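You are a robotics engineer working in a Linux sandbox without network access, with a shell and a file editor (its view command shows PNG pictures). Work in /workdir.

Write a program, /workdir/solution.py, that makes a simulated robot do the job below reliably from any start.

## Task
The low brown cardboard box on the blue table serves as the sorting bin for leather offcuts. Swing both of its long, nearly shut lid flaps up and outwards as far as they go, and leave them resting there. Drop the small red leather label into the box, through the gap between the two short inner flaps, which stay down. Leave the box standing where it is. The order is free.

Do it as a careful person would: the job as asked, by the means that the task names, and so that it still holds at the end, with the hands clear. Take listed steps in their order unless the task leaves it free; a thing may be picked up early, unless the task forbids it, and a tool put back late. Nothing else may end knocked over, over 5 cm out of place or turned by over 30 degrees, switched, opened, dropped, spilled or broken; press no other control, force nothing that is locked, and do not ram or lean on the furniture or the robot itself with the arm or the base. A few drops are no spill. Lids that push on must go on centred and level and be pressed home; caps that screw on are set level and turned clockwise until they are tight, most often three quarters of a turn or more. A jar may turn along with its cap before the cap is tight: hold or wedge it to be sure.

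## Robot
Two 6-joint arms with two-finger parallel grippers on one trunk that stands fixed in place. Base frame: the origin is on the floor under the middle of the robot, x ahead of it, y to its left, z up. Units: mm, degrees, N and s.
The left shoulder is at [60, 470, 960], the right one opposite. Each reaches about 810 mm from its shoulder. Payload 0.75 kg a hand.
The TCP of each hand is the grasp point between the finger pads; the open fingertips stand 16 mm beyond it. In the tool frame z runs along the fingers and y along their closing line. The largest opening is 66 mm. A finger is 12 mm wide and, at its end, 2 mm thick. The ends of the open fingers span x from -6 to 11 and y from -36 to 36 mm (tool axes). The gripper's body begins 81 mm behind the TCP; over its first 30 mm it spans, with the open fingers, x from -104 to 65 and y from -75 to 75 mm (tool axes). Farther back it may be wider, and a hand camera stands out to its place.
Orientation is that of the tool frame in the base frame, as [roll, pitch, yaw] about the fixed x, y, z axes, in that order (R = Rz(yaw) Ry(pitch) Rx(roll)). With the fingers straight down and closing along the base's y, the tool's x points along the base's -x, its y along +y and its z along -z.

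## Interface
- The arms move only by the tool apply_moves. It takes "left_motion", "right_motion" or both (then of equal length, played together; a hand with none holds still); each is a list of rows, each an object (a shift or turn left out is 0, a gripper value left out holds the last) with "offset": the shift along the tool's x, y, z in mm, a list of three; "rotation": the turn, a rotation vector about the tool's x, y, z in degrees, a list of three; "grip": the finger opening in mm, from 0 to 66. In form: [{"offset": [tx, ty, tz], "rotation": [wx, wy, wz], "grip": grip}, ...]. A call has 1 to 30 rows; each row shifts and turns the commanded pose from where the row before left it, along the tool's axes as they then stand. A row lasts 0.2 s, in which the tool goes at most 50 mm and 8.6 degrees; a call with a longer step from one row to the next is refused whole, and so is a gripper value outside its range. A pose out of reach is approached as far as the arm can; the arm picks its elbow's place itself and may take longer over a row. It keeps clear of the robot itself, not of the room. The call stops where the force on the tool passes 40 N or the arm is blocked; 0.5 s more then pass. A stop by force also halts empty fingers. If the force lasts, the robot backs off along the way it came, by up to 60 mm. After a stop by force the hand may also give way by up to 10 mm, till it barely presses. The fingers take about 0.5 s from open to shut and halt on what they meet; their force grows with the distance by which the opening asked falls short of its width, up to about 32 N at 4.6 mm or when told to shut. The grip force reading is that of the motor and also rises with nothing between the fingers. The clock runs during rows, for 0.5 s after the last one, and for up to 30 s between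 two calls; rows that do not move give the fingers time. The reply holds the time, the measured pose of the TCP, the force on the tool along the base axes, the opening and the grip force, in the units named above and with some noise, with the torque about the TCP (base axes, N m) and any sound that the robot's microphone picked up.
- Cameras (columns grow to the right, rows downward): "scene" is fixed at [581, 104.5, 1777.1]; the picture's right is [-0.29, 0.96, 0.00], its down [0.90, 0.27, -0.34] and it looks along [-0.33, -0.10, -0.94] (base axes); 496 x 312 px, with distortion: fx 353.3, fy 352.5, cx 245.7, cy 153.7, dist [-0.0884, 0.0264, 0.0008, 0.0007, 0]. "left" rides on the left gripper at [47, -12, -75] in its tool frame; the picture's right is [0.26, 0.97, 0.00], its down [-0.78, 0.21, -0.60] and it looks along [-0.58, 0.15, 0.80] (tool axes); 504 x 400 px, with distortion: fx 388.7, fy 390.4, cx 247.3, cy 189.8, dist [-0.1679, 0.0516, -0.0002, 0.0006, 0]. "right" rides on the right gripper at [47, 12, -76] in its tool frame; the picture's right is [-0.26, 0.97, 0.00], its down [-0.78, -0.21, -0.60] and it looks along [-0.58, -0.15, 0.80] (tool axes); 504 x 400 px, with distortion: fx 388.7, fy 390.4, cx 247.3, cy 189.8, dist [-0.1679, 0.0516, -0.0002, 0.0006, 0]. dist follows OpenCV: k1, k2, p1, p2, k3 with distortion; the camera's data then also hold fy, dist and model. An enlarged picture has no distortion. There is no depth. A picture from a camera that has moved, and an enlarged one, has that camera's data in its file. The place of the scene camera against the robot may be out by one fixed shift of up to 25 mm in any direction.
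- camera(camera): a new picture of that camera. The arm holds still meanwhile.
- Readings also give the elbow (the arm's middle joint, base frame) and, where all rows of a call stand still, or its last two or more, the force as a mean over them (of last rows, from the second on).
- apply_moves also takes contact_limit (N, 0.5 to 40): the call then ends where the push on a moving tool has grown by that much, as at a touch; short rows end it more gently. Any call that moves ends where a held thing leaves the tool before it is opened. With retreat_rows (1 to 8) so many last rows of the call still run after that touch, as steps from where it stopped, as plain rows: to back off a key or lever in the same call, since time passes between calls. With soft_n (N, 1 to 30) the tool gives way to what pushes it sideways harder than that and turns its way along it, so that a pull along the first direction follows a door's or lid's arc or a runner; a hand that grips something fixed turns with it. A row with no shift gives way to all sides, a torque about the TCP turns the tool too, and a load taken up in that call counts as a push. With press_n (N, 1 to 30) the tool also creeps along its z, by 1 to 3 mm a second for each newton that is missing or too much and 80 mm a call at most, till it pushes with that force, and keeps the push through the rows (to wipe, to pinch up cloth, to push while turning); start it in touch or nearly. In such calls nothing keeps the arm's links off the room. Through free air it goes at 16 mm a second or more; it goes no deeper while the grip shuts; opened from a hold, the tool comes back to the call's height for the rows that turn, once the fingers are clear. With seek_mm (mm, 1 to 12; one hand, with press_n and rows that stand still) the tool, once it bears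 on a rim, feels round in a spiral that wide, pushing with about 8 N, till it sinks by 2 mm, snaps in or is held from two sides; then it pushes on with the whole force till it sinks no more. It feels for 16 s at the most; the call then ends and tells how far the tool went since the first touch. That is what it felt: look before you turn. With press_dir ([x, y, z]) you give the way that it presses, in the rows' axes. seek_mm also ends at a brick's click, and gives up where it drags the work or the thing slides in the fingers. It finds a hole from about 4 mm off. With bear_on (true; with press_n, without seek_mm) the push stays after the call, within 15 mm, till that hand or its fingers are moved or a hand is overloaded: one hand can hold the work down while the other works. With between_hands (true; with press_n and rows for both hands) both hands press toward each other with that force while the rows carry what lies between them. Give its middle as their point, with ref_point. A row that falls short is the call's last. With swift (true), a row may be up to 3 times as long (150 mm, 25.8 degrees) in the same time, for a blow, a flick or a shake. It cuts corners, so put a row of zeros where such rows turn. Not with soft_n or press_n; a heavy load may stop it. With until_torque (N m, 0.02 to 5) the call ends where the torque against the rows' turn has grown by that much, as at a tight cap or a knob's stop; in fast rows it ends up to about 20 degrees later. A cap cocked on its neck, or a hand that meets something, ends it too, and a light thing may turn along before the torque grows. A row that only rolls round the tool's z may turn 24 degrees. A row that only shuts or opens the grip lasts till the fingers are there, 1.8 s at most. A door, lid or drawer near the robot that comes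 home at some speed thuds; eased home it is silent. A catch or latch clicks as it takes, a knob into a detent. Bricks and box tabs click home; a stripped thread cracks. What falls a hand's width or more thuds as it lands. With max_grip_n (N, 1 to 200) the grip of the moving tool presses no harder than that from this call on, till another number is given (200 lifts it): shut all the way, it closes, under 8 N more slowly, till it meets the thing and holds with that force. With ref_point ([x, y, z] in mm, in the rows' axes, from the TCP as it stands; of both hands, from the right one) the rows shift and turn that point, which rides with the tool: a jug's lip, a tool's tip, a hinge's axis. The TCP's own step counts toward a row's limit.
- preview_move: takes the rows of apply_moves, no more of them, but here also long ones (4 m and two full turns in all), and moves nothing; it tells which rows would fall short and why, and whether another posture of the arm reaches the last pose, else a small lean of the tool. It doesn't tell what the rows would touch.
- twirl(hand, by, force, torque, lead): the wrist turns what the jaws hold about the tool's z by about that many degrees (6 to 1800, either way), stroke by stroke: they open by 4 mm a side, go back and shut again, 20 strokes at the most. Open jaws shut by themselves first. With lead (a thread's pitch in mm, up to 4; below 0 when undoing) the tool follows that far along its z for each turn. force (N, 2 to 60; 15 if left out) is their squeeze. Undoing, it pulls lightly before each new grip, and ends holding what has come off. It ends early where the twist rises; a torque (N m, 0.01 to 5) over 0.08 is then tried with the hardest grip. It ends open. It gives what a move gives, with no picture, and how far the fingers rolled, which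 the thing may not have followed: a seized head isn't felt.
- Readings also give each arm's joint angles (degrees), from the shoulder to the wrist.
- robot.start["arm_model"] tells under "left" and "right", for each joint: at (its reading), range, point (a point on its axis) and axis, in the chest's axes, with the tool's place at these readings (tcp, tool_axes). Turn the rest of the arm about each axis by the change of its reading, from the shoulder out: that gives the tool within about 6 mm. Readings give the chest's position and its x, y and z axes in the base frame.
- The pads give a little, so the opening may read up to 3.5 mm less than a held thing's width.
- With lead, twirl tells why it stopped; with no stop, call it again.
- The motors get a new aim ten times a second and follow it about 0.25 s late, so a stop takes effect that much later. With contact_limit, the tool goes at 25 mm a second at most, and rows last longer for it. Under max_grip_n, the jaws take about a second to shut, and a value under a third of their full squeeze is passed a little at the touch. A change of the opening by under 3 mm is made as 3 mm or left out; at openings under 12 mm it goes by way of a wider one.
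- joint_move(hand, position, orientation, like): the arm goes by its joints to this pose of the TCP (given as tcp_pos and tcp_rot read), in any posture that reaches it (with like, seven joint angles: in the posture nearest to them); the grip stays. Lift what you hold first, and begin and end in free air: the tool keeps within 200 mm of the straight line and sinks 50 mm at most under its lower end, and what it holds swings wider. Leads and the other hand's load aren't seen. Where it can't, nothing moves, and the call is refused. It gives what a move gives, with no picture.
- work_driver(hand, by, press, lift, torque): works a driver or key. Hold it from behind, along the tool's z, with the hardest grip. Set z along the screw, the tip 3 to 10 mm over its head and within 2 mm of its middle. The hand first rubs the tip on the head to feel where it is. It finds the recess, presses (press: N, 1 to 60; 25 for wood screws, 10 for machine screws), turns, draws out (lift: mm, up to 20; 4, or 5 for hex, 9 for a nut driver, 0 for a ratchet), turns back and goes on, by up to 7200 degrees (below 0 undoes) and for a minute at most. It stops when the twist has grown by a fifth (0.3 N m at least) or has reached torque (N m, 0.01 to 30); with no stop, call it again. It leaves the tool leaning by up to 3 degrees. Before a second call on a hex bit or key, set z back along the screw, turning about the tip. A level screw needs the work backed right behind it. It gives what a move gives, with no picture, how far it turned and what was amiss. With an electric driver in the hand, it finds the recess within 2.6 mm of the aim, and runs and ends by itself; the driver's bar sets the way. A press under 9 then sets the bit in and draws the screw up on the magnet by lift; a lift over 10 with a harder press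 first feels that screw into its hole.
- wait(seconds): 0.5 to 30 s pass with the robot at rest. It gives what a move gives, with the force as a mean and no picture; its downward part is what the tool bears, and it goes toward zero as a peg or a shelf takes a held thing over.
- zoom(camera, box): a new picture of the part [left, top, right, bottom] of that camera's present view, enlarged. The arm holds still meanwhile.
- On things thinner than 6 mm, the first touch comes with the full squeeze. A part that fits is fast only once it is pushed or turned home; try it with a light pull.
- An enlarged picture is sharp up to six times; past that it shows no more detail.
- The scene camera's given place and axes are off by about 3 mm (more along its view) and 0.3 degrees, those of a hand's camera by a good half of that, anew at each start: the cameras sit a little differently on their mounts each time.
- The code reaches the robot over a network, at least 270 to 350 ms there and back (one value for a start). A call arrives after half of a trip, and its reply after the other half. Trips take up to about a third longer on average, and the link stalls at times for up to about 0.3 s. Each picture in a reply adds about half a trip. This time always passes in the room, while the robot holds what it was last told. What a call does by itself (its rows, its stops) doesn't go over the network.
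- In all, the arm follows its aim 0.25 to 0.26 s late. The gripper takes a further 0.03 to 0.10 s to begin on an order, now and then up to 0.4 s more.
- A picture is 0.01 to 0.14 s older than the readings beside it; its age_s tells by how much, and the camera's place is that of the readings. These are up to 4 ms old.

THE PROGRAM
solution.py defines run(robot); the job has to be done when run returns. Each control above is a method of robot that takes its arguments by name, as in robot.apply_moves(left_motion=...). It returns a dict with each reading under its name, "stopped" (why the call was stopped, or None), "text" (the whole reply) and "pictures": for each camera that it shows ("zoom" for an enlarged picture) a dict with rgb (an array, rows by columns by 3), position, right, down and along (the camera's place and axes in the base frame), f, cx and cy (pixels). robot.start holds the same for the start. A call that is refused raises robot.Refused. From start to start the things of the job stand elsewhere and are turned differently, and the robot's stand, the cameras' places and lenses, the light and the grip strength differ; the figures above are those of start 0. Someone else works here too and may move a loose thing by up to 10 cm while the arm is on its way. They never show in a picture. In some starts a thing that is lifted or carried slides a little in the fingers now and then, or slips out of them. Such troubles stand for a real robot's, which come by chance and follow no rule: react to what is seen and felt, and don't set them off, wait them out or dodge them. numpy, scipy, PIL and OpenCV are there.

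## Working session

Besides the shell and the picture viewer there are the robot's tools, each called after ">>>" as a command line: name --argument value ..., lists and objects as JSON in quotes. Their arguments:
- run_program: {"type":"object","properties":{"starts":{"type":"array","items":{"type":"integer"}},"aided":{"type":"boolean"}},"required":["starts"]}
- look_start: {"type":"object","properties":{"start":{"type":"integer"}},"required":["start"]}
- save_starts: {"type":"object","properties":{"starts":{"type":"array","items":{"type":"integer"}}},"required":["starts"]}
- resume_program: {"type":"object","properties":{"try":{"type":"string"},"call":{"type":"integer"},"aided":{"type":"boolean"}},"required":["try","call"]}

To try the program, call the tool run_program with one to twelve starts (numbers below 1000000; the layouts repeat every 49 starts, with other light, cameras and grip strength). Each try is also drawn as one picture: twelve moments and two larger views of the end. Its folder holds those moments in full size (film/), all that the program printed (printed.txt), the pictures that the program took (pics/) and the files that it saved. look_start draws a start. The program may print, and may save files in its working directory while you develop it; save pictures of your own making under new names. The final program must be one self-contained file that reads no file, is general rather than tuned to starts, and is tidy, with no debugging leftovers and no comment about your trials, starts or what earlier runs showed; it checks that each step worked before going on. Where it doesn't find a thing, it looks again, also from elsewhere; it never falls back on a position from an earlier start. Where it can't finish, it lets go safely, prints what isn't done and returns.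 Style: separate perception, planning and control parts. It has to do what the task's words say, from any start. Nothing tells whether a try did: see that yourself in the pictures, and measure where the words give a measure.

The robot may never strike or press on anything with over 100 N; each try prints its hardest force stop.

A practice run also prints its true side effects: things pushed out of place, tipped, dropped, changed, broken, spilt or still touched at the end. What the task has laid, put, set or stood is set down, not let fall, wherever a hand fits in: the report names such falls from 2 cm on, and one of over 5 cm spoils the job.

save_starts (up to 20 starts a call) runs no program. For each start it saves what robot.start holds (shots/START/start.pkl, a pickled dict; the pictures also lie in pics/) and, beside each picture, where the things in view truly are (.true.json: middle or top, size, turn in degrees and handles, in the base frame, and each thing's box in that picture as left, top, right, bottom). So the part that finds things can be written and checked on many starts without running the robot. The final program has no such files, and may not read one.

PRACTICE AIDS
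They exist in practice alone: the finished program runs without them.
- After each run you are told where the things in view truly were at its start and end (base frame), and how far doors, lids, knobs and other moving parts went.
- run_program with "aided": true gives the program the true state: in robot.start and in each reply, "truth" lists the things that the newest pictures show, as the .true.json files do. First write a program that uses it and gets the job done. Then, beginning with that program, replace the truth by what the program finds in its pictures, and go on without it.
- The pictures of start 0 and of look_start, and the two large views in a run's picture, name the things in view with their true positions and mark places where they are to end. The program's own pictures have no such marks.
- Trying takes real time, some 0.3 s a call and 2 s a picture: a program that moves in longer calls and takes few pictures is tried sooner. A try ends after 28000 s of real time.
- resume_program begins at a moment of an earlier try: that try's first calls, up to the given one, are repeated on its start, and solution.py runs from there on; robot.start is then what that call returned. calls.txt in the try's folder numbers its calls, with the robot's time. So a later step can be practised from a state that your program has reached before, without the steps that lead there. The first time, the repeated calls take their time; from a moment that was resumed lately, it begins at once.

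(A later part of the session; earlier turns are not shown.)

```bash
cd /workdir && cat src/c_plan.py
```

```text
# ============================================================================
# Planning
# ============================================================================

DOWN = np.diag([-1.0, 1.0, -1.0])       # fingers down, closing along y
TIP = 16.0                              # the fingertips stand so far beyond the TCP
TIP_HALF = 5.5                          # half the width of a fingertip
OPEN = 66.0


class Kinematics:
    """An arm with a turntable, two parallel joints and a ball wrist, elbow up."""

    def __init__(self, side, model, chest):
        points, self.side = np.array(model["point"]), side
        upper, heading = points[3] - points[1], np.cross(model["axis"][1], [0, 0, 1])
        self.shoulder = np.array(chest) + points[1]
        self.upper, self.fore, self.hand = np.linalg.norm([upper, points[5] - points[3], model["tcp"] - points[5]], axis=1)
        self.crook = np.degrees(np.arctan2(upper @ heading, upper[2])) - model["at"][1]
        self.low, self.high = np.array(model["range"])[[0, 1, 3, 4, 5, 6]].T
        self.low[[2, 4]] = self.crook + 14, 8       # clear of the stretched elbow and wrist

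    def forward(self, joints):
        """The tool's poses and the elbow's places."""
        q1, q2, q3, q4, q5, q6 = np.moveaxis(joints, -1, 0)
        elbow = self.shoulder + self.upper * (turn("z", q1) @ turn("y", q2 + self.crook))[..., 2]
        forearm = turn("z", q1) @ turn("y", q2 + q3)
        axes = forearm @ turn("z", q4) @ turn("y", q5) @ turn("z", q6)
        return Pose(elbow + self.fore * forearm[..., 2] + self.hand * axes[..., 2], axes), elbow

    def inverse(self, pose):
        """Joint angles for poses; the elbow comes out stretched where they are out of reach."""
        x, y, z = np.moveaxis(pose.at([0, 0, -self.hand]) - self.shoulder, -1, 0)
        cosine = (x * x + y * y + z * z - self.upper ** 2 - self.fore ** 2) / (2 * self.upper * self.fore)
        bend = np.arccos(np.clip(cosine, -1, 1))
        lead = np.arctan2(self.fore * np.sin(bend), self.upper + self.fore * np.cos(bend))
        q1 = np.degrees(np.arctan2(y, x))
        q2, q3 = np.degrees(np.arctan2(np.hypot(x, y), z) - lead) - self.crook, np.degrees(bend) + self.crook
        m = turn("y", -q2 - q3) @ turn("z", -q1) @ pose.axes
        wrist = (np.arctan2(m[..., 1, 2], m[..., 0, 2]), np.arccos(np.clip(m[..., 2, 2], -1, 1)),
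                 np.arctan2(m[..., 2, 1], -m[..., 2, 0]))
        return vector(q1, q2, q3, *np.degrees(wrist))

    def margin(self, joints):
        """Degrees that the joint nearest to its limit has left."""
        return np.minimum(joints - self.low, self.high - joints).min(axis=-1)

    def parking(self):
        """A pose high beside the work, out of the scene camera's way."""
        return Pose(self.shoulder + [295, 52 * self.side, 190], DOWN)

    def body_spheres(self):
        """Spheres (x, y, z, radius in the tool's axes) round the rail, cameras and wrist."""
        rail = [(x, y, -96, 15) for x in (-20, 20) for y in (-60, -30, 0, 30, 60)]
        cameras = [(52, -12 * self.side, -81, 14), (45, -12 * self.side, -105, 16), (-82, 10, -105, 24),
                   (-82, -10, -105, 24), (-55, 0, -125, 25)]
        return np.array(rail + cameras + [(0, 0, z, 36) for z in (-130, -165, -200)], float)

    def line_of_sight(self):
        """The direction, in the tool's axes, in which the hand camera sees the fingertips."""
        return unit(np.array([-47.0, 12.0 * self.side, 76.0 + TIP]))


def finger_spheres(gap, fingers=(1, -1), start=0):
    """Spheres along the edges of the fingers, from start mm behind their tips on."""
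    return np.array([(edge * (TIP_HALF + 0.19 * d), finger * (gap / 2 + 1 + 0.27 * d), TIP - d, 1 + 0.13 * d)
                     for d in (1, 10, 20, 32, 45, 60, 78) if d >= start for finger in fingers for edge in (1, -1)])


def clearance(pose, spheres, blocks, floor=-np.inf):
    """Least distance of the tool's spheres from the blocks and from the level floor."""
    centres = pose.position[..., None, :] + spheres[:, :3] @ np.swapaxes(pose.axes, -1, -2)
    distances = np.min([centres[..., 2] - floor] + [b.distance(centres) for b in blocks], axis=0)
    return (distances - spheres[:, 3]).min(axis=-1)


def short(value, wanted):
    return np.maximum(wanted - value, 0)


def combinations(*choices):
    return np.array(list(itertools.product(*choices)), float).T


def plan_transit(kin, start, goal, box):
    """Joint waypoints of a short way from start to goal that clears the box and keeps high over
    the table; None if there is none. At either end the hand may first draw back, then rise."""
    def exits(joints):
        drawn = [kin.inverse(kin.forward(joints)[0].advanced([0, 0, -back])) for back in (50, 110)]
        return [[joints, each, each - [0, lift, 0, 0, 0, 0]] for lift in (0, 5, 11, 18, 28)
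                for each in [joints] + [d for d in drawn if kin.margin(d) > 0]]

    def eased(values, wanted, slope):
        """The wanted value along the paths; less near their ends, where it may be out of the question."""
        ends = [values[:, [k]] - 3 + slope * np.linalg.norm(tips - tips[:, [k]], axis=2) for k in (0, -1)]
        return np.minimum(np.minimum(*ends), wanted)

    paths = np.array([first + last[::-1] for first in exits(start) for last in exits(goal)])
    poses = kin.forward(np.concatenate([np.linspace(paths[:, k], paths[:, k + 1], count, axis=1)
                                        for k, count in enumerate((5, 6, 30, 6, 5))], axis=1))[0]
    tips = poses.at([0, 0, TIP])
    room = clearance(poses, np.vstack([kin.body_spheres(), finger_spheres(OPEN)]), box.blocks(), box.foot[2])
    height = tips[..., 2] - box.foot[2]
    cost = (np.linalg.norm(np.diff(tips, axis=1), axis=2).sum(axis=1)
            + 20 * short(room, eased(room, 45, 0.3)).max(axis=1) + 5 * short(height, eased(height, 180, 0.6)).max(axis=1))
    cost[np.any(room < eased(room, 15, 0.1), axis=1)] = np.inf
    return paths[np.argmin(cost)] if np.isfinite(cost.min()) else None


def plan_view(kin, box, target, distance, way=(0, 0, -1), near=None):
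    """The cost of the best pose from which the hand camera sees the target, and that pose.
    It looks about the given way, in the box's frame, and in a posture near the given joint angles."""
    lean, pitch, roll = combinations(np.arange(-60, 61, 10), np.arange(-40, 71, 10), np.arange(0, 360, 15))
    axes = turn("x", lean) @ turn("y", -pitch) @ DOWN @ turn("z", roll)
    pose = Pose.putting([0, 0, TIP] + distance * kin.line_of_sight(), target, axes)
    joints, sight = kin.inverse(pose), axes @ kin.line_of_sight()
    spheres = np.vstack([kin.body_spheres(), finger_spheres(OPEN)])
    margin, room = kin.margin(joints), clearance(pose, spheres, box.blocks(), box.foot[2] + 90)
    askew = np.degrees(np.arccos(np.clip(sight @ box.axes @ unit(np.array(way, float)), -1, 1)))
    cost = short(margin, 15) ** 2 / 10 + short(room, 70) / 2 + 40 * np.isfinite(box.entry(target, -sight))
    cost += askew if near is None else askew / 4 + np.linalg.norm(joints - near, axis=1) / 5
    cost[(margin < 3) | (room < 45)] = np.inf
    best = np.argmin(cost)
    return cost[best], pose[best]


@dataclass
class Swing:
    """A way to swing a flap: the open hand straddles its edge, and one finger pushes from the inside.
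    The hand leans towards the flap's side and pitches forwards; both change along the swing."""
    side: int
    place: float            # along the hinge
    first_lean: float
    first_pitch: float
    last_lean: float
    last_pitch: float

    @staticmethod
    def hook(angle):
        """How far the fingertip reaches past the edge. It is drawn back while the flap lies flat,
        so that the finger's friction lifts the edge instead of shoving the box."""
        return np.interp(angle, [FLAP_AJAR, -20], [32, 21])

    def pose(self, box, angle, depth, aside):
        """The pose with the fingertip depth mm past the edge of the flap at this angle, and aside mm off it."""
        share = np.clip((angle - FLAP_AJAR) / (FLAP_STOP - FLAP_AJAR), 0, 1)
        lean = self.first_lean + share * (self.last_lean - self.first_lean)
        pitch = self.first_pitch + share * (self.last_pitch - self.first_pitch)
        way_in = box.axes @ turn("x", -self.side * np.maximum(angle, -lean))
        tip = box.flap_point(self.side, self.place, 2 * FLAP_HALF[2], angle) + way_in @ [0, -self.side * aside, -depth]
        axes = box.axes @ turn("x", self.side * lean) @ turn("y", -pitch) @ DOWN
        return Pose.putting(np.array([TIP_HALF / 2, -self.side * OPEN / 2, TIP]), tip, axes)

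    def approaching(self, box, distance):
        return self.pose(box, box.flaps[self.side], -distance, 14)

    def entering(self, box):
        """Poses on the way in; the finger closes up to the flap once its tip is past the edge."""
        angle = box.flaps[self.side]
        return [self.pose(box, angle, depth, aside) for depth, aside in ((4, 14), (15, 8), (self.hook(angle), 4))]

    def pushing(self, box, angle):
        return self.pose(box, angle, self.hook(angle), 0)

    def leaving(self, box):
        """The pose in which the hand is clear of the open flap."""
        return self.pose(box, FLAP_STOP, 15, 40)


def plan_swing(kin, box, side):
    """The cost of the best way for this arm to swing a flap, and that way."""
    options = combinations((-40, -65, -90, -115), (5, 12, 20, 28, 35), (0, 12, 25, 37, 50),
                           (-30, -10, 10, 25, 40, 52, 64), (0, 15, 30, 45))
    swing, start = Swing(side, *options), box.flaps[side]
    steps = [(pose, start) for pose in [swing.approaching(box, 45), *swing.entering(box)]]
    steps += [(swing.pushing(box, a), a) for a in np.linspace(min(start, FLAP_STOP - 20), FLAP_STOP + 4, 8)]
    steps += [(swing.leaving(box), FLAP_STOP)]
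    idle = np.vstack([kin.body_spheres(), finger_spheres(OPEN, (side,))])
    joints = np.array([kin.inverse(pose) for pose, _ in steps])
    margin = kin.margin(joints).min(axis=0)
    room = np.min([clearance(pose, idle, box.with_flap(side, a).blocks()) for pose, a in steps], axis=0)
    slit = np.min([clearance(pose, finger_spheres(OPEN, (-side,)), [box.body_block(), box.flap_block(-side)])
                   for pose, _ in steps[:5]], axis=0)
    twist = np.abs(np.diff(joints, axis=0)).max(axis=(0, 2))
    cost = (short(margin, 20) ** 2 / 10 + short(room, 22) + 2 * short(slit, 8) + twist / 5
            + np.abs(swing.first_lean - 22) / 3 + swing.first_pitch / 4 + np.abs(swing.place + 40) / 12
            + np.abs(swing.last_lean - 20) / 15 + swing.last_pitch / 15)
    cost[(margin < 3) | (room < 8) | (slit < -2)] = np.inf
    best = np.argmin(cost)
    return cost[best], Swing(side, *options[:, best])


@dataclass
class Touch:
    """A way to bring the fingertips down at the label: the hand's turn about z, and its lean."""
    heading: float
    lean: float

    def axes(self, yaw):
        return turn("z", yaw + self.heading) @ turn("y", -self.lean) @ DOWN

    def hovering(self, label, kin, height):
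        """A pose on the way down to the label, with the label in the hand camera's view."""
        return self.pose(label).advanced(-max(height - 12, 0) * kin.line_of_sight()).moved([0, 0, min(height, 12)])

    def cost(self, kin, box, label):
        poses = {height: self.hovering(label, kin, height) for height in (0, 12, 45, 80, 120)}
        margin = np.min([kin.margin(kin.inverse(pose)) for pose in poses.values()], axis=0)
        room = np.inf
        for height, pose in poses.items():
            fingers = finger_spheres(np.max(self.opening) if height < 60 else OPEN, start=20)
            room = np.minimum(room, np.minimum(clearance(pose, kin.body_spheres(), box.blocks(), label.foot[2]),
                                               clearance(pose, fingers, box.blocks()) + 8))
        cost = short(margin, 20) ** 2 / 10 + short(room, 25) ** 2 / 5 + np.abs(self.lean)
        return np.where((margin < 3) | (room < 6), np.inf, cost)


@dataclass
class Grasp(Touch):
    """The fingers pinch two opposite edges of the label; the heading counts from the label's own."""

    @property
    def width(self):
        return 2 * np.where(self.heading % 180 == 0, LABEL_HALF[1], LABEL_HALF[0])

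    @property
    def opening(self):
        return np.minimum(self.width + 18, OPEN)

    def pose(self, label):
        """The pose with the lowest part of the fingertips on the ground beside the label."""
        axes, a = self.axes(label.yaw), np.radians(self.lean)
        ahead = np.clip(self.lean / 25, -1, 1) * (TIP_HALF - 1.5)
        middle = label.foot + vector(0, 0, TIP_HALF * np.abs(np.sin(a)) - ahead * np.sin(a))
        return Pose(middle - (axes @ vector(ahead, 0, TIP)[..., None])[..., 0], axes)

    def held(self, label):
        """The label as a block in the tool's frame."""
        pose, block = self.pose(label), label.blocks()[0]
        return Block((block.centre - pose.position) @ pose.axes, pose.axes.T @ block.axes, block.half)


@dataclass
class Drag(Touch):
    """The shut fingertips press on the label's middle and slide it along."""
    roll: float
    shift: np.ndarray
    opening = 0.0

    def pose(self, label):
        axes = self.axes(0) @ turn("z", self.roll)
        height = 2 * LABEL_HALF[2] + np.abs(axes[..., 2, :2]) @ [TIP_HALF, 2]
        return Pose.putting(np.array([0, 0, TIP]), label.foot + vector(0, 0, height), axes)


def plan_drag(kin, box, label):
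    """The cost of sliding the label to a better place, and the best way to do that.
    From the top of the box it goes to the gap, on the table to the free ground beside the box."""
    x, y, z = box.local(label.foot)
    if z > DECK / 2:
        way = [-x - np.copysign(12, x), 0, 0]
    else:
        beside = abs(y) > BOX_HALF[1] + 35 or abs(x) < BOX_HALF[0]
        goal = np.clip(abs(y) + 35 * np.sign(300 - abs(y)), 280, 335)
        way = [beside * (np.clip(x, -70, 40) - x), np.copysign(goal, y) - y, 0]
    shift = box.axes @ way * 160 / max(np.linalg.norm(way), 160)
    options = combinations(np.arange(0, 360, 15), (0, 10, 20, 30, 37, 44, 51), np.arange(0, 360, 30))
    cost = np.max([Drag(*options, shift).cost(kin, box, label.moved(share * shift)) for share in (0, 0.5, 1)], axis=0)
    best = np.argmin(cost)
    return cost[best], Drag(*options[:, best], shift)


@dataclass
class Release:
    """Where to let go: the tool's axes and the held label's middle, in the box's frame."""
    axes: np.ndarray
    spot: np.ndarray
    held: Block

    def pose(self, box):
        return Pose.putting(self.held.centre, box.at(self.spot), box.axes @ self.axes)

    def hovering(self, box, height):
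        return self.pose(box).advanced([0, 0, -height / 2]).moved([0, 0, height / 2])


def plan_release(kin, box, held, gap):
    """The cost of the best pose from which the held label falls through the gap, and that pose."""
    lean, pitch, roll = combinations(np.arange(-20, 71, 10), np.arange(-10, 61, 10), np.arange(0, 360, 10))
    axes = turn("x", lean) @ turn("y", -pitch) @ DOWN @ turn("z", roll)
    spare = GAP_HALF - np.abs(axes @ held.axes)[:, 0] @ held.half
    axes, spare = axes[spare > 7], spare[spare > 7]
    index, y, height = combinations(range(len(axes)), np.arange(-80, 81, 20), (10, 16, 24, 34, 46, 60))
    axes, spare = axes[index.astype(int)], spare[index.astype(int)]
    release = Release(axes, vector(0, y, DECK + height), held)
    margin = np.min([kin.margin(kin.inverse(release.hovering(box, h))) for h in (0, 60)], axis=0)
    keep = margin > 3
    if not keep.any():
        return np.inf, None
    release, margin, spare = Release(axes[keep], release.spot[keep], held), margin[keep], spare[keep]
    pose, (_, y, z) = release.pose(box), release.spot.T
    room = np.minimum(clearance(pose, kin.body_spheres(), box.blocks()),
                      np.minimum(clearance(pose, finger_spheres(gap + 12), box.blocks()[1:]),
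                                 clearance(pose, finger_spheres(gap + 12), box.blocks()[:1]) + 14))
    for side in (LEFT, RIGHT):
        if box.flaps[side] < 0:
            room = np.minimum(room, side * (box.local(box.flap_point(side, 0, 2 * FLAP_HALF[2], box.flaps[side]))[1] - y) - 25)
    view = np.degrees(np.arccos(-(pose.axes @ kin.line_of_sight())[:, 2]))
    cost = (short(margin, 20) ** 2 / 10 + short(room, 22) ** 2 / 5 + (z - DECK) / 2 + 2 * short(spare, 13)
            + np.abs(y) / 20 + np.maximum(view - 30, 0) / 4)
    cost[room < 8] = np.inf
    best = np.argmin(cost)
    return cost[best], Release(release.axes[best], release.spot[best], held)


def plan_delivery(kin, box, label):
    """The cost of picking up the label and dropping it through the gap, and the best grasp for that."""
    plans, leans = [(np.inf, None)], np.arange(-50, 51, 5)
    for heading in () if box.in_gap(label.foot) else (0, 180, 90, 270):
        costs = Grasp(heading, leans).cost(kin, box, label) + 12 * (heading % 180 != 0)
        if costs.min() < plans[0][0]:
            grasp = Grasp(heading, leans[np.argmin(costs)])
            plans.append((costs.min() + plan_release(kin, box, grasp.held(label), grasp.width)[0], grasp))
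            plans.sort(key=lambda plan: plan[0])
    return plans[0]
```

```bash
cd /workdir && cat src/d_ctl.py
```

```text
# ============================================================================
# Control
# ============================================================================

class Setback(Exception):
    """A step did not work; the job looks again and carries on."""


class Arm:
    """One arm with its hand camera. Poses given to it are true ones, as far as the hand
    camera's last fit has shown the error of the readings."""

    # Each joint's angle less its command, as the angle grows and as it falls, with the hand at
    # the shoulder; the second joint sags more for each mm that it holds the hand out.
    LAG = np.array([[-0.17, -0.76, -0.03, -0.18, -0.28, -0.18], [0.17, 0.41, 0.93, 0.18, 0.28, 0.18]])
    LAG_PER_MM = np.array([[0, 0.0017, 0, 0, 0, 0], [0, 0.0036, 0, 0, 0, 0]])

    def __init__(self, robot, side):
        self.robot, self.side, self.name = robot, side, NAME[side]
        self.kin = Kinematics(side, robot.start["arm_model"][self.name], robot.start["chest position"])
        self.camera = Camera(robot, self.name)
        self.setbacks = 0
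        self.error = NO_ERROR               # turns the tool's axes as read into the true ones
        self.learned_lag = np.zeros((2, 6))
        self.take(robot.start)
        self.rest()

    def take(self, reply):
        axes = Rotation.from_euler("xyz", reply[f"{self.name}_tcp_rot"], degrees=True).as_matrix()
        self.reading = Pose(np.array(reply[f"{self.name}_tcp_pos"], float), axes)
        self.joints = self.kin.inverse(self.reading)
        self.gap = reply[f"{self.name}_finger_gap"]

    def rest(self):
        """Command the arm to where it is, so that its command is known."""
        self.command, self.aim = self.reading, self.joints
        self.slack = np.full(6, 0.5)        # of each joint: 0 after its angle grew, 1 after it fell
        angles = Rotation.from_matrix(self.reading.axes).as_euler("xyz", degrees=True)
        with suppress(self.robot.Refused):
            self.take(self.robot.joint_move(hand=self.name, position=self.reading.position.tolist(),
                                            orientation=angles.tolist()))

    def true_pose(self, joints):
        pose = self.kin.forward(joints)[0]
        return Pose(pose.position, matrix(self.error) @ pose.axes)

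    @property
    def pose(self):
        return self.true_pose(self.joints)

    def joints_for(self, pose):
        joints = self.kin.inverse(Pose(pose.position, matrix(-self.error) @ pose.axes))
        return np.clip(joints, self.kin.low - [0, 0, 6, 0, 4, 0], self.kin.high - 1.5)

    def picture(self, box):
        return self.camera.picture(box, self.reading.position)

    def send(self, rows, **options):
        for first in range(0, len(rows), 30):
            try:
                reply = self.robot.apply_moves(**{f"{self.name}_motion": rows[first:first + 30]}, **options)
            except self.robot.Refused as refusal:
                reply = {"stopped": refusal}
            else:
                self.take(reply)
            if reply["stopped"] or "out of reach" in reply["text"]:
                self.rest()
                raise Setback(f"the {self.name} arm stopped early: {reply['stopped'] or 'out of reach'}")

    def rows_to(self, pose):
        """Rows that take the command to this pose."""
        shift, spin = pose.position - self.command.position, rotvec(self.command.axes.T @ pose.axes)
        count = int(max(np.linalg.norm(shift) / 45, np.linalg.norm(spin) / 8)) + 1
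        rows = [{"offset": (shift @ self.command.axes @ matrix(spin * k / count) / count).tolist(),
                 "rotation": (spin / count).tolist()} for k in range(count)]
        self.command = pose
        return rows

    def lags(self):
        radius = np.linalg.norm((self.kin.forward(self.aim)[0].position - self.kin.shoulder)[:2])
        return self.LAG + self.LAG_PER_MM * radius + self.learned_lag

    def learn_lags(self, before):
        """After a move through free air, correct the lags of the joints that moved or fell short."""
        surprise = self.joints - self.kin.inverse(self.command) - self.lags()
        way = np.array([[1], [-1]])
        shown = (self.slack == [[0], [1]]) & ((way * (self.joints - before) > 0.1) | (way * surprise < 0))
        self.learned_lag = np.clip(self.learned_lag + 0.6 * shown * surprise, -0.6, 0.6)

    def follow(self, waypoints, pace=30.0, grip=None, free=True):
        """Go through joint waypoints at about pace mm a row, leading each joint by its lag."""
        before, rows = self.joints, []
        for goal in waypoints:
            if rows and np.array_equal(goal, self.aim):
                continue
            ends = self.kin.forward(np.array([self.aim, goal]))[0]
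            length = max(np.linalg.norm(np.diff(ends.position, axis=0)), 5 * np.abs(goal - self.aim).max())
            for step in np.linspace(self.aim, goal, int(length / pace) + 2)[1:]:
                self.slack, self.aim = np.clip(self.slack - 9 * (step - self.aim), 0, 1), step
                growing, falling = self.lags()
                command = step - growing - self.slack * (falling - growing)
                rows += self.rows_to(self.kin.forward(np.minimum(command, self.kin.high - 0.5))[0])
        if grip is not None:
            rows[0]["grip"] = float(grip)
        self.send(rows)
        if free:
            self.learn_lags(before)

    def miss(self, pose):
        """How far the fingertips are from where this pose has them."""
        return np.linalg.norm(self.pose.at([0, 0, TIP]) - pose.at([0, 0, TIP]))

    def move(self, *poses, within=np.inf, **options):
        """Go straight through the poses, and close in on the last one to within so many mm."""
        waypoints, last = [], self.true_pose(self.aim)
        for pose in poses:
            shift, spin = pose.position - last.position, rotvec(pose.axes @ last.axes.T)
            for share in np.linspace(0, 1, int(np.linalg.norm(shift) / 30) + 2)[1:]:
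                waypoints.append(self.joints_for(Pose(last.position + share * shift, matrix(share * spin) @ last.axes)))
            last = pose
        self.follow(waypoints, **options)
        for _ in range(4):
            if self.miss(last) > within:
                self.aim = np.where(np.abs(self.joints - self.aim) > 0.12, self.joints, self.aim)
                self.follow(waypoints[-1:], pace=10)
        if self.miss(last) > within + 4:
            raise Setback(f"the {self.name} hand did not get to its place")

    def travel(self, pose, box, **options):
        """Go to a pose by a way that clears the box."""
        path = plan_transit(self.kin, self.aim, self.joints_for(pose), box)
        if path is None:
            raise Setback(f"the {self.name} hand has no way past the box")
        self.follow(path[1:], **options)

    def park(self, box):
        self.travel(self.kin.parking(), box)

    def back_off(self):
        """Draw the fingers out along their own direction."""
        self.move(self.pose.advanced([0, 0, -55]).moved([0, 0, 15]), pace=15, free=False)

    def touch_down(self, height):
        """Sink in short steps, from about this height over a surface, till the fingertips
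        stand on it; then take the weight off them."""
        start = self.reading.position[2]
        for asked in np.arange(3, height + 20, 3):
            before = self.reading.position[2]
            self.move(self.true_pose(self.aim).moved([0, 0, -3.0]), free=False)
            sunk = start - self.reading.position[2]
            if before - self.reading.position[2] < 0.7 and asked - sunk > (3 if sunk > height - 7 else 6.5):
                self.aim, self.slack = self.joints, 0.25 + self.slack / 2
                self.follow([self.aim], free=False)
                return
        raise Setback("the fingertips met nothing to stand on")

    def grip(self, opening, **options):
        """Open or shut the fingers, and wait till they are at rest."""
        for _ in range(4):
            before = self.gap
            self.send([{"grip": float(opening)}] + [{"offset": [0.0, 0.0, 0.0]}] * 2, **options)
            if abs(self.gap - before) < 0.6 or abs(self.gap - opening) < 1.5:
                return
```

```bash
cd /workdir && cat src/e_job.py
```

```text
# ============================================================================
# The job
# ============================================================================

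GRIP_FORCE = 10.0
MOST_STEPS = 30


class Job:
    """Looks, does the step that is due, parks the hand and looks again, till all is done."""

    def __init__(self, robot):
        self.robot, self.scene = robot, Camera(robot, "scene")
        self.arms = [Arm(robot, side) for side in (LEFT, RIGHT)]
        self.box = None
        self.pushed_home = set()            # flaps that have been pushed against their stops
        self.label = None                   # where it was last seen outside the box
        self.label_inside = False           # it has been seen lying in the box
        self.awkward_spot = None            # where the label could not be pinched
        self.searched = False               # for the label, in vain, since anything last changed

    # ---- looking ----

    def survey(self):
        """With both hands parked, see how the box and its flaps stand and where the label is."""
        overview = self.scene.picture(self.box)
        if self.box is None:
            self.box = discover_box(overview) or discover_box(self.scene.first_picture(None))
            if self.box is None:
                raise Setback("the box is not to be seen")
            for arm in self.arms:
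                arm.camera.first_picture(self.box)
        box = follow_box(overview, self.box).thing
        fit = measure_flaps(self.scene.close_up(box), box)
        if not fit.holds(80):
            raise Setback("the box is not plain to see")
        self.box = fit.thing
        self.label = find_label(overview, NO_ERROR, self.box) or self.label
        self.label_inside &= self.label is None

    def confirm_box(self):
        """Before a hand goes near the box, make sure that it has not been moved."""
        fit = follow_box(self.scene.picture(self.box), self.box)
        if fit.holds(50) and np.linalg.norm(fit.thing.foot - self.box.foot) > 15:
            self.box = fit.thing
            raise Setback("the box has been moved")

    def sight_box(self, arm, picture, doubt):
        """Locate the box, known to within about doubt mm, in a picture of the hand camera."""
        sigma = [doubt] * 3 + [0.4, 1, 1] + [min(doubt / 4, 3)] * 3
        fit = OutlineFit(picture, self.box, arm.error, sigma).solve(4 * doubt)
        change = fit.thing.foot - self.box.foot
        if not fit.holds(30) or np.linalg.norm(self.scene.shift + change) > 50:
            raise Setback("the hand camera does not find the box where it was")
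        self.box, arm.error = fit.thing, fit.error
        self.scene.shift = self.scene.shift + change
        self.label = self.label and self.label.moved(change)

    def glance(self, arm, doubt):
        """A picture from a place that may show too little of the box to locate it better."""
        picture = arm.picture(self.box)
        with suppress(Setback):
            self.sight_box(arm, picture, doubt)
        return picture

    def sight_label(self, arm, doubt):
        """Whether the hand camera shows the label lying flat within about doubt mm of its place; locate it if so."""
        sigma = [doubt] * 3 + [doubt / 2] + [min(doubt / 3, 3)] * 3
        fit = OutlineFit(arm.picture(self.box), self.label, arm.error, sigma).solve(12)
        if fit.holds(45):
            self.label, arm.error = fit.thing, fit.error
        return fit.holds(45)

    def look_for_label(self, arm):
        """Whether the hand camera sees the label from where it is, in the box or outside."""
        picture = self.glance(arm, 10)
        self.label_inside = shows_label_inside(picture, arm.error, self.box)
        self.label = None if self.label_inside else find_label(picture, arm.error, self.box)
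        return self.label_inside or self.label is not None

    def search_label(self):
        """Look into the gap from several sides, and all round the box."""
        uncovered = 60 * sum(side for side in (LEFT, RIGHT) if self.box.flaps[side] > 0)
        inside = [([0, uncovered, DECK + 5], 120, (slope, 0, -1)) for slope in (0, 0.6, -0.6, 1.2, -1.2)]
        outside = [([x, y, 5], 260, (0, slope, -1)) for x, y, slope in (
            (0, -165, 0.8), (0, -280, 0), (-220, -150, 0), (220, -150, 0), (0, 200, -0.8),
            (-220, 100, 0), (220, 100, 0), (0, -420, 0))]
        self.searched = True
        for spot, distance, way in inside[:1] + outside[:1] + inside[1:] + outside[1:]:
            with suppress(Setback):
                arm, view = self.choose(lambda kin: plan_view(kin, self.box, self.box.at(spot), distance, way), "look")
                with self.working(arm):
                    arm.travel(view, self.box, grip=OPEN)
                    if self.look_for_label(arm):
                        return

    # ---- deciding ----

    def choose(self, planner, purpose, arms=None):
        """The arm with the cheapest plan, and that plan. An arm that has had setbacks counts as dearer."""
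        plans = [(*planner(arm.kin), arm) for arm in arms or self.arms]
        cost, plan, arm = min(plans, key=lambda each: each[0] + 6 * each[2].setbacks)
        if not np.isfinite(cost):
            raise Setback(f"there is no safe way to {purpose}")
        return arm, plan

    def shut_flaps(self):
        return [side for side in (LEFT, RIGHT) if side not in self.pushed_home or self.box.flaps[side] < FLAP_STOP - 10]

    def next_step(self):
        """The step that is due, if any. The flap on the far side from the label comes first."""
        sides = self.shut_flaps()
        if self.label is not None:
            sides.sort(key=lambda side: side * self.box.local(self.label.foot)[1])
            if len(sides) < 2:
                cost, step = min(self.label_steps(self.label, sides) + [self.drag_step(sides)], key=lambda each: each[0])
                if np.isfinite(cost):
                    return step
        elif not self.label_inside and not self.searched:
            return self.search_label
        return partial(self.open_flap, sides[0]) if sides else None

    def label_steps(self, label, sides):
        """Costs of delivering the label at once, or after opening one of these flaps, with the
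        step that comes first. An open flap overhangs the table, which counts against the latter."""
        def cost(box):
            return min(plan_delivery(arm.kin, box, label)[0] for arm in self.arms) + 200 * awkward

        awkward = self.awkward_spot is not None and np.linalg.norm(label.foot - self.awkward_spot) < 25
        return [(cost(self.box), self.deliver_label)] + [
            (cost(self.box.with_flap(side, FLAP_STOP)) + 35, partial(self.open_flap, side)) for side in sides]

    def drag_step(self, sides):
        """The cost of dragging the label to a better place and delivering it from there, with that step."""
        cost, drag = min((plan_drag(arm.kin, self.box, self.label) for arm in self.arms), key=lambda plan: plan[0])
        label = self.label.moved(drag.shift)
        rest = 30 if self.box.in_gap(label.foot) else min(each[0] for each in self.label_steps(label, sides))
        return cost + 25 + min(rest, 100), self.drag_label

    # ---- the flaps ----

    def open_flap(self, side):
        purpose = f"swing the {NAME[side]} flap"
        arm, swing = self.choose(lambda kin: plan_swing(kin, self.box, side), purpose)
        near = arm.kin.inverse(swing.approaching(self.box, 45))
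        target = self.box.at([swing.place / 2, 0, DECK + 70])
        distance = (170, 230, 120)[arm.setbacks % 3]
        _, view = self.choose(lambda kin: plan_view(kin, self.box, target, distance, near=near), "see the box", [arm])
        with self.working(arm):
            arm.travel(view, self.box, grip=OPEN)
            self.confirm_box()
            self.sight_box(arm, arm.picture(self.box), 15)
            _, swing = self.choose(lambda kin: plan_swing(kin, self.box, side), purpose, [arm])
            arm.travel(swing.approaching(self.box, 45), self.box)
            self.sight_box(arm, arm.picture(self.box), 6)
            arm.move(swing.approaching(self.box, 15), within=3)
            self.sight_box(arm, arm.picture(self.box), 4)
            arm.move(swing.approaching(self.box, 10), *swing.entering(self.box), pace=12)
            self.push_home(arm, swing)
            arm.move(swing.leaving(self.box), pace=15)

    def push_home(self, arm, swing):
        """Swing the flap nearly open, then on in small steps till the box itself begins to give."""
        box, side, nearly = self.box, swing.side, FLAP_STOP - 16
        angles = np.r_[box.flaps[side]:nearly:8, max(nearly, box.flaps[side] - 6)]
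        self.box, self.searched = box.with_flap(side, FLAP_STOP), False
        arm.move(*[swing.pushing(box, angle) for angle in angles], pace=15, free=False)
        seen = box.with_flap(side, angles[-1])
        before = edge_offsets(self.scene.close_up(box), seen, side)
        for angle in np.arange(angles[-1] + 4, FLAP_STOP + 9, 2):
            arm.move(swing.pushing(box, angle), pace=10, free=False)
            moved = drift(before, edge_offsets(self.scene.close_up(box), seen, side))
            if moved > (0.5 if angle > FLAP_STOP - 8 else 2.5):
                break
        self.pushed_home.add(side)

    # ---- the label ----

    def drag_label(self):
        arm, _ = self.choose(lambda kin: plan_drag(kin, self.box, self.label), "drag the label")
        self.searched = False
        with self.working(arm):
            drag = self.approach_label(arm, plan_drag)
            self.touch_label(arm, drag)
            self.awkward_spot = None
            pressed, self.label = arm.pose.moved([0, 0, -5]), self.label.moved(drag.shift)
            arm.move(pressed, pressed.moved(drag.shift), pace=8, free=False)
            arm.move(*[drag.hovering(self.label, arm.kin, height) for height in (12, 120)], pace=15)
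            arm.grip(OPEN)
            self.look_for_label(arm)

    def deliver_label(self):
        arm, _ = self.choose(lambda kin: plan_delivery(kin, self.box, self.label), "carry the label to the gap")
        self.searched = False
        with self.working(arm):
            self.awkward_spot = self.label.foot
            grasp = self.approach_label(arm, plan_delivery)
            self.awkward_spot = self.label.foot
            self.touch_label(arm, grasp)
            self.pinch_label(arm, grasp)
            origin, self.label, self.awkward_spot = self.label, None, None
            try:
                self.drop_label(arm, grasp, origin)
            except Setback:
                self.put_label_back(arm, grasp, origin)
                raise
            self.look_for_label(arm)

    def approach_label(self, arm, planner):
        """Bring the hand over the label, following it if it has been moved, and return the planned touch."""
        for _ in range(4):
            _, touch = self.choose(lambda kin: planner(kin, self.box, self.label), "get at the label", [arm])
            arm.travel(touch.hovering(self.label, arm.kin, 120), self.box, grip=OPEN)
            self.confirm_box()
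            expected = self.label
            self.label = find_label(arm.picture(self.box), arm.error, self.box, expected.foot[2])
            if self.label is None:
                raise Setback("the label is not where it was")
            self.label.yaw = expected.yaw + (self.label.yaw - expected.yaw + 90) % 180 - 90
            shift = np.linalg.norm(self.label.foot - expected.foot)
            spin = np.linalg.norm(rotvec(touch.pose(self.label).axes @ touch.pose(expected).axes.T))
            if shift < 25 and spin < 12:
                return touch
        raise Setback("the label does not stay in one place")

    def touch_label(self, arm, touch):
        """Go down to the label, locating it anew at each stop. Only a grasp depends on that."""
        for doubt, height, pace in ((15, 45, 30), (6, 16, 15), (4, 12, 10)):
            if not self.sight_label(arm, doubt) and isinstance(touch, Grasp):
                raise Setback("the label does not lie flat and in plain view")
            arm.move(touch.hovering(self.label, arm.kin, height), pace=pace, grip=touch.opening,
                     within=2.5 if height == 12 else np.inf)
        arm.touch_down(arm.pose.position[2] - touch.pose(self.label).position[2])

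    @staticmethod
    def pinch_label(arm, grasp):
        arm.grip(0, max_grip_n=GRIP_FORCE)
        if abs(arm.gap - grasp.width) > 6:
            arm.grip(grasp.opening)
            raise Setback("the fingers did not close on the label's edges")

    def drop_label(self, arm, grasp, origin):
        held = grasp.held(origin)
        _, release = self.choose(lambda kin: plan_release(kin, self.box, held, grasp.width), "reach the gap", [arm])
        arm.move(*[grasp.hovering(origin, arm.kin, height) for height in (12, 120)], pace=18)
        self.check_hold(arm, arm.picture(self.box), held)
        arm.travel(release.hovering(self.box, 70), self.box, pace=22)
        self.confirm_box()
        self.glance(arm, 8)
        arm.move(release.pose(self.box), within=5, pace=15)
        self.check_hold(arm, self.glance(arm, 4), held)
        if arm.miss(release.pose(self.box)) > 6:
            arm.move(release.pose(self.box), within=5, pace=10)
        arm.grip(min(grasp.width + 12, OPEN))
        arm.move(release.hovering(self.box, 70), pace=20)

    @staticmethod
    def check_hold(arm, picture, held):
        if arm.gap < 25 or not shows_red(picture, arm.error, arm.pose.at(held.centre)):
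            raise Setback("the label has slipped from the fingers")

    def put_label_back(self, arm, grasp, origin):
        """Set the label down where it was taken up, if the fingers still hold it."""
        if abs(arm.gap - grasp.width) < 6:
            arm.back_off()
            arm.travel(grasp.hovering(origin, arm.kin, 60), self.box, pace=22)
            arm.move(*[grasp.hovering(origin, arm.kin, height) for height in (16, 12)], pace=12)
            arm.touch_down(12)
            arm.grip(grasp.opening)
            self.label = origin

    # ---- the whole ----

    @contextmanager
    def working(self, arm):
        """However a step ends, its hand is drawn clear and parked."""
        try:
            yield
        except Setback:
            arm.setbacks += 1
            with suppress(Setback):
                arm.back_off()
            raise
        finally:
            arm.park(self.box)

    def run(self):
        for arm in self.arms:
            arm.move(arm.kin.parking())
        for remaining in range(MOST_STEPS, -1, -1):
            try:
                self.survey()
                step = self.next_step()
                if step is None or not remaining:
                    break
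                step()
            except Setback as setback:
                print(f"Setback: {setback}.")

    def undone(self):
        sides = (LEFT, RIGHT) if self.box is None else self.shut_flaps()
        return ([f"the {NAME[side]} flap is not fully open" for side in sides]
                + ["the label has not been seen in the box"] * (not self.label_inside))


def run(robot):
    job = Job(robot)
    job.run()
    undone = job.undone()
    print("Not done: " + "; ".join(undone) + "." if undone else "Both flaps are open and the label is in the box.")
```

```bash
cd /workdir && cat spy.py inject.py inject2.py resume.py rep.py ed.py; cat t_touch.py t_map.py; ls runs
```

```text
# ---- development wrapper (not part of the final program) ----
import pickle as _pickle
np.set_printoptions(precision=1, suppress=True, linewidth=250)
class _Spy:
    def __init__(s, robot):
        s._r=robot; s.log=[robot.start]; s.start=robot.start; s.Refused=robot.Refused; s.truth={}; s.n=0; s.up(robot.start)
    def up(s,r):
        for t in r.get('truth',None) or []: s.truth[t['name']]=t
    def __getattr__(s,name):
        f=getattr(s._r,name)
        def call(**kw):
            r=f(**kw); s.n+=1; r=dict(r); r['call']=(name,kw); s.log.append(r); s.up(r)
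            if 'sound' in r.get('text','').lower() and 'time' in r: note('   sound:',[l for l in r['text'].split('\n') if 'sound' in l.lower()])
            return r
        return call
    def state(s):
        T=s.truth
        if 'cardboard box' not in T or 'cardboard box front flap' not in T or 'cardboard box back flap' not in T: return ''
        b=T['cardboard box']; l=T.get('red leather label',{})
        return f"|| box {np.array(b['centre'])} {b['yaw']} t{b.get('tilt')} L {T['cardboard box back flap']['now']} R {T['cardboard box front flap']['now']} lab {np.array(l.get('centre',0))} {l.get('yaw')} t{l.get('tilt')}"
SPY=None; _F=open('trace.txt','w')
def note(*a): print(f'[{SPY.n}]',*a,file=_F,flush=True)
def _wrap(owner,name,after=None,before=None):
    f=owner[name] if isinstance(owner,dict) else getattr(owner,name)
    def g(*a,**k):
        if before: before(*a,**k)
        try: r=f(*a,**k)
        except Setback as e: note('  !!',name,e,SPY.state()); raise
        if after: after(r,*a,**k)
        return r
    if isinstance(owner,dict): owner[name]=g
    else: setattr(owner,name,g)
_wrap(OutlineFit,'solve',lambda f,o,*a: note('     fit',f.thing.values(),'d',(f.thing.values()-o.prior[:-3])[:4],'err',f.error,'%d %.2f'%(f.count,f.support)))
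_wrap(Job,'survey',lambda r,j: note('SURVEY',j.box.values(),j.label and j.label.values(),'shift',j.scene.shift,SPY.state()))
_wrap(Job,'choose',lambda r,j,p,purpose,*a: note(' plan',purpose,r[0].name,r[1].spot if isinstance(r[1],Release) else '' if isinstance(r[1],Pose) else type(r[1]).__name__+str(np.hstack(list(vars(r[1]).values())))))
_wrap(globals(),'drift',lambda r,*a: note('   drift %.2f'%r,np.isfinite(a[0]-a[1]).sum(),SPY.state()))
_wrap(globals(),'find_label',lambda r,*a: note('   label',r and r.values()))
def _mv(r,arm,*p,**k):
    if np.linalg.norm(np.diff([q.position for q in p],axis=0))>0 or k.get('free',True): note('    move',k,'miss',arm.pose.position-p[-1].position,'F',SPY.log[-1].get(arm.name+'_ft_force'))
_wrap(Arm,'move',_mv)
_wrap(Arm,'touch_down',lambda r,arm,h: note('   touch from %.1f'%h,[(q[arm.name+'_tcp_pos'][2],q[arm.name+'_ft_force'][2]) for q in SPY.log[-8:] if 'time' in q]))
_wrap(Arm,'grip',lambda r,arm,*a,**k: note('   grip',a,arm.gap,SPY.state()))
for _n in ('open_flap','drag_label','deliver_label','search_label','look_for_label','put_label_back'):
    _wrap(Job,_n,lambda r,j,*a,n=_n: note(' done',n,r,SPY.state()))
_run=run
def run(robot):
    global SPY
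    SPY=_Spy(robot)
    try: _run(SPY)
    finally: _pickle.dump(SPY.log,open('log.pkl','wb'))

# ---- development: let the label fall on purpose during the carry ----
INJECT=dict(times=6, ys=(-150,-10), stop=False, both=False)
_rng=None; _count=[0]; _job=[None]
_send=Arm.send
def _send2(arm,rows,**o):
    global _rng
    if _rng is None: _rng=np.random.default_rng(int(abs(SPY.start['left_tcp_pos'][0]*1000+SPY.start['right_tcp_pos'][1]*10)))
    job=_job[0]
    if _count[0]<INJECT['times'] and getattr(arm,'carrying',False) and len(rows)>6:
        y=_rng.uniform(*INJECT['ys']); pose=arm.reading
        for i,r in enumerate(rows):
            pose=Pose(pose.at(r['offset']),pose.axes@matrix(r['rotation']))
            if job.box.local(pose.at([0,0,TIP]))[1]>y: break
        else: return _send(arm,rows,**o)
        _count[0]+=1; rows=rows[:i+1]; rows[-1]=dict(rows[-1],grip=float(min(arm.gap+8,66))); _send(arm,rows,**o)
        note('  INJECT at',job.box.local(arm.pose.at([0,0,TIP]))); arm.carrying=False
        SPY.wait(seconds=1.0); SPY.apply_moves(**{arm.name+'_motion':[{'grip':0.0}]}); arm.take(SPY.log[-1]); arm.rest()
        raise Setback('injected slip')
    return _send(arm,rows,**o)
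Arm.send=_send2
_travel=Arm.travel
def _travel2(arm,pose,box,**o):
    arm.carrying=25<arm.gap<60 and 'grip' not in o and o.get('pace')==22
    try: return _travel(arm,pose,box,**o)
    finally: arm.carrying=False
Arm.travel=_travel2
_next=Job.next_step
def _next2(j):
    _job[0]=j
    if 'red leather label' in SPY.truth: 
        t=SPY.truth['red leather label']; b=SPY.truth['cardboard box']; q=Thing(np.r_[b['centre'][:2],820.],b['yaw']).local(t['centre'])
        note('  TRUE moved' if getattr(j,'q',None) is None or np.linalg.norm(q-j.q)>3 else '  TRUE same',q.round(),'yaw',t['yaw']-b['yaw'],'tilt',t.get('tilt'),'seen',j.label is not None and np.linalg.norm(j.label.foot[:2]-t['centre'][:2]).round()); j.q=q
    if INJECT['stop'] and _count[0]>=INJECT['times']: return None
    if INJECT['both'] and j.shut_flaps() and not _count[0]: return partial(j.open_flap,j.shut_flaps()[0])
    return _next(j)
Job.next_step=_next2

# ---- development: let go beside the gap on purpose ----
_drop=Job.drop_label; _n2=[0]; _plan_release=plan_release
def _drop2(j,arm,grasp,origin):
    global plan_release
    rng=np.random.default_rng(int(abs(arm.reading.position[0]*1000)))
    def off(kin,box,held,gap):
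        c,r=_plan_release(kin,box,held,gap)
        for _ in range(30):
            q=Release(r.axes,r.spot+[rng.choice([-1,1])*rng.uniform(25,115),rng.uniform(-30,25),rng.uniform(0,25)],held)
            if min(kin.margin(kin.inverse(q.hovering(box,h))) for h in (0,70))>4 and clearance(q.pose(box),kin.body_spheres(),box.blocks())>10: return c,q
        return c,r
    if _n2[0]<3: plan_release=off
    try: _drop(j,arm,grasp,origin); _n2[0]+=1
    finally: plan_release=_plan_release
Job.drop_label=_drop2
INJECT['times']=0

# ---- development: go on from the middle of an earlier try ----
_MODEL={'left': {'at': [59.77, 13.06, 0.0, 57.66, -0.01, 109.84, 59.67], 'range': [[-175.0, 175.0], [-104.0, 70.0], [0.0, 0.0], [2.0, 178.0], [-175.0, 175.0], [-105.0, 126.0], [-175.0, 175.0]], 'point': [[60.0, 470.0, -48.0], [60.0, 470.0, 0.0], [60.0, 470.0, 0.0], [123.3, 361.3, 278.8], [218.3, 198.2, 344.9], [265.9, 116.7, 377.9], [265.4, 117.5, 273.1]], 'axis': [[0.0, 0.0, -1.0], [0.8641, 0.5034, 0.0], [0.0, 0.0, 0.0], [0.8641, 0.5034, 0.0], [-0.4752, 0.8156, -0.3303], [0.864, 0.5035, 0.0002], [0.0047, -0.0084, 1.0]], 'slides': [False, False, False, False, False, False, False], 'tcp': [265.0, 118.3, 178.1], 'tool_axes': [[-1.0, 0.0009, 0.0039], [0.0009, 1.0, 0.0084], [-0.0039, 0.0084, -1.0]]}, 'right': {'at': [59.91, 15.19, 0.0, 54.62, -0.06, 110.81, 59.86], 'range': [[-175.0, 175.0], [-104.0, 70.0], [0.0, 0.0], [2.0, 178.0], [-175.0, 175.0], [-105.0, 126.0], [-175.0, 175.0]], 'point': [[60.0, -470.0, -48.1], [60.0, -470.0, 0.0], [60.0, -470.0, 0.0], [128.2, -352.2, 273.9], [222.3, -189.8, 342.9], [269.4, -108.6, 377.4], [268.9, -109.6, 272.7]], 'axis': [[0.0, 0.0, 1.0], [-0.8653, 0.5013, 0.0], [0.0, 0.0, 0.0], [-0.8653, 0.5013, 0.0], [0.4705, 0.8121, 0.3451], [-0.8651, 0.5016, -0.0011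], [-0.0045, -0.0099, -0.9999]], 'slides': [False, False, False, False, False, False, False], 'tcp': [268.5, -110.6, 177.7], 'tool_axes': [[-1.0, 0.0003, 0.0037], [0.0003, 1.0, -0.0099], [-0.0037, -0.0099, -0.9999]]}}
_run2=run
class _Res:
    def __init__(s,r):
        s._r=r; s.start=dict(r.wait(seconds=0.5)); s.start.setdefault('arm_model',_MODEL); s.start['pictures']={}; T={}
        for n in ('left','right','scene'):
            q=r.camera(camera=n); s.start['pictures'][n]=q['pictures'][n]
            for t in q['truth']: T[t['name']]=t
        s.start['truth']=list(T.values())
    def __getattr__(s,n): return getattr(s._r,n)
def discover_box(picture):
    T=SPY.truth; b=T['cardboard box']; box=Box(np.array([*b['centre'][:2],820.]),b['yaw'],{LEFT:T['cardboard box back flap']['now'],RIGHT:T['cardboard box front flap']['now']})
    return OutlineFit(picture,box,NO_ERROR,[30,30,30,5,1,1,.3,.3,.3]).solve(20).thing
_init=Job.__init__
def _init2(j,r):
    _init(j,r); j.pushed_home={LEFT,RIGHT}
Job.__init__=_init2
def run(robot): _run2(_Res(robot))
# short report from the traces of a run prefix
import sys,glob,re
for d in sorted(sum([glob.glob('runs/%s*'%a) for a in sys.argv[1:]],[])):
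    try: T=open(d+'/trace.txt').read().split('\n')
    except Exception: continue
    out=[]; last=''; state=''
    for i,l in enumerate(T):
        l=re.sub(r' +',' ',l).replace('[ ','[').replace('. ',' ').replace('.]',']').replace(' ]',']'); n=l.split(' ')[0]
        if '||' in l: state=l.split('||')[1]
        if 'plan get at' in l:
            k=re.search(r'(right|left) (\w+)\[(\S+) (\S+)',l); k=(k[1][0] if k[1]=='left' else '')+k[2][0]+k[3]+'/'+k[4].strip(']')
            if k!=last: out.append(k)
            last=k
        elif 'done open_flap' in l: out.append('flap')
        elif '!!' in l and '!!' not in T[i-1] and 'sight_box' not in l:
            m=l.split('||')[0].split(' ',3)[3]; last=''
            if 'left the tool' in m or 'injected' in m:
                if not out[-1].startswith(('slip','inj')): out.append('slip' if 'left' in m else 'inj')
            elif not out or m[:40] not in out[-1]: out.append('!'+n+m[:60])
        elif 'done look_for' in l: out.append('?'+l.split(' ')[3][0])
        elif 'TRUE moved' in l: out.append('\n   '+n+l.split('moved')[1].replace('yaw ','').replace('.0','').replace(' tilt ',' t').replace(' seen ',' s'))
    print('==',d[5:],' '.join(out),'\n   end:',state)
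def sub(p,pairs):
    s=open(p).read()
    for a,b in pairs:
        assert s.count(a)==1,(p,a,s.count(a))
        s=s.replace(a,b)
    open(p,'w').write(s)
def between(p,a,b,new):
    s=open(p).read(); i=s.index(a); j=s.index(b,i); open(p,'w').write(s[:i]+new+s[j:])
import glob,re,sys,numpy as np
for f in sorted(sum([glob.glob('runs/%s*/trace.txt'%a) for a in sys.argv[1:]],[])):
    for l in open(f):
        if 'touch from' in l:
            h=float(l.split('from')[1].split()[0]); v=np.array(eval(l[l.index('[('):])); z=v[:,0]
            print(f[5:-10],l.split()[0],'h%4.1f'%h,'dz',' '.join('%4.1f'%d for d in -np.diff(z)),'F',' '.join('%.0f'%q for q in v[-4:,1]))
from t_plan import *
import sys
f=lambda c: '  -' if not np.isfinite(c) else '%3.0f'%c
for n in map(int,sys.argv[1].split(',')):
    T=truth(n); b0=tbox(T).with_flap(LEFT,60); print('layout',n,b0.foot,b0.yaw)
    for name,b in (('ajar',b0),('open',b0.with_flap(RIGHT,60))):
        for x,w in ([(0,20),(0,33),(0,50),(-130,33),(130,33),(200,100),(200,215),(-220,0),(190,-50)] if name=='ajar' else [(0,30),(0,50),(0,70),(0,90),(0,120)]):
            out='  %s x%4d w%4d deliver'%(name,x,w)
            for yaw in range(0,180,30 if len(sys.argv)<3 else 15):
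                l=Label(b.at([x,-124-w,0]),b.yaw+yaw); out+=' '+f(min(plan_delivery(K[a],b,l)[0] for a in (RIGHT,)))
            t=time.time(); c,d=plan_drag(K[RIGHT],b,l); print(out,'| drag',f(c),d and np.array([d.lean,d.roll]),'%.1fs'%(time.time()-t))
004_start1
005_start10
006_start1
007_start1
008_start4
009_start13
009_start37
010_start15
010_start35
010_start37
011_start0
011_start35
012_start0
013_start49
013_start57
013_start94
013_start97
014_start35
014_start49
014_start94
014_start97
015_start1
015_start10
015_start13
015_start15
015_start20
015_start6
016_start13
016_start28
016_start33
017_start10
017_start15
017_start28
018_start1
018_start20
018_start37
018_start9
019_start1
020_start15
020_start27
020_start44
020_start8
```

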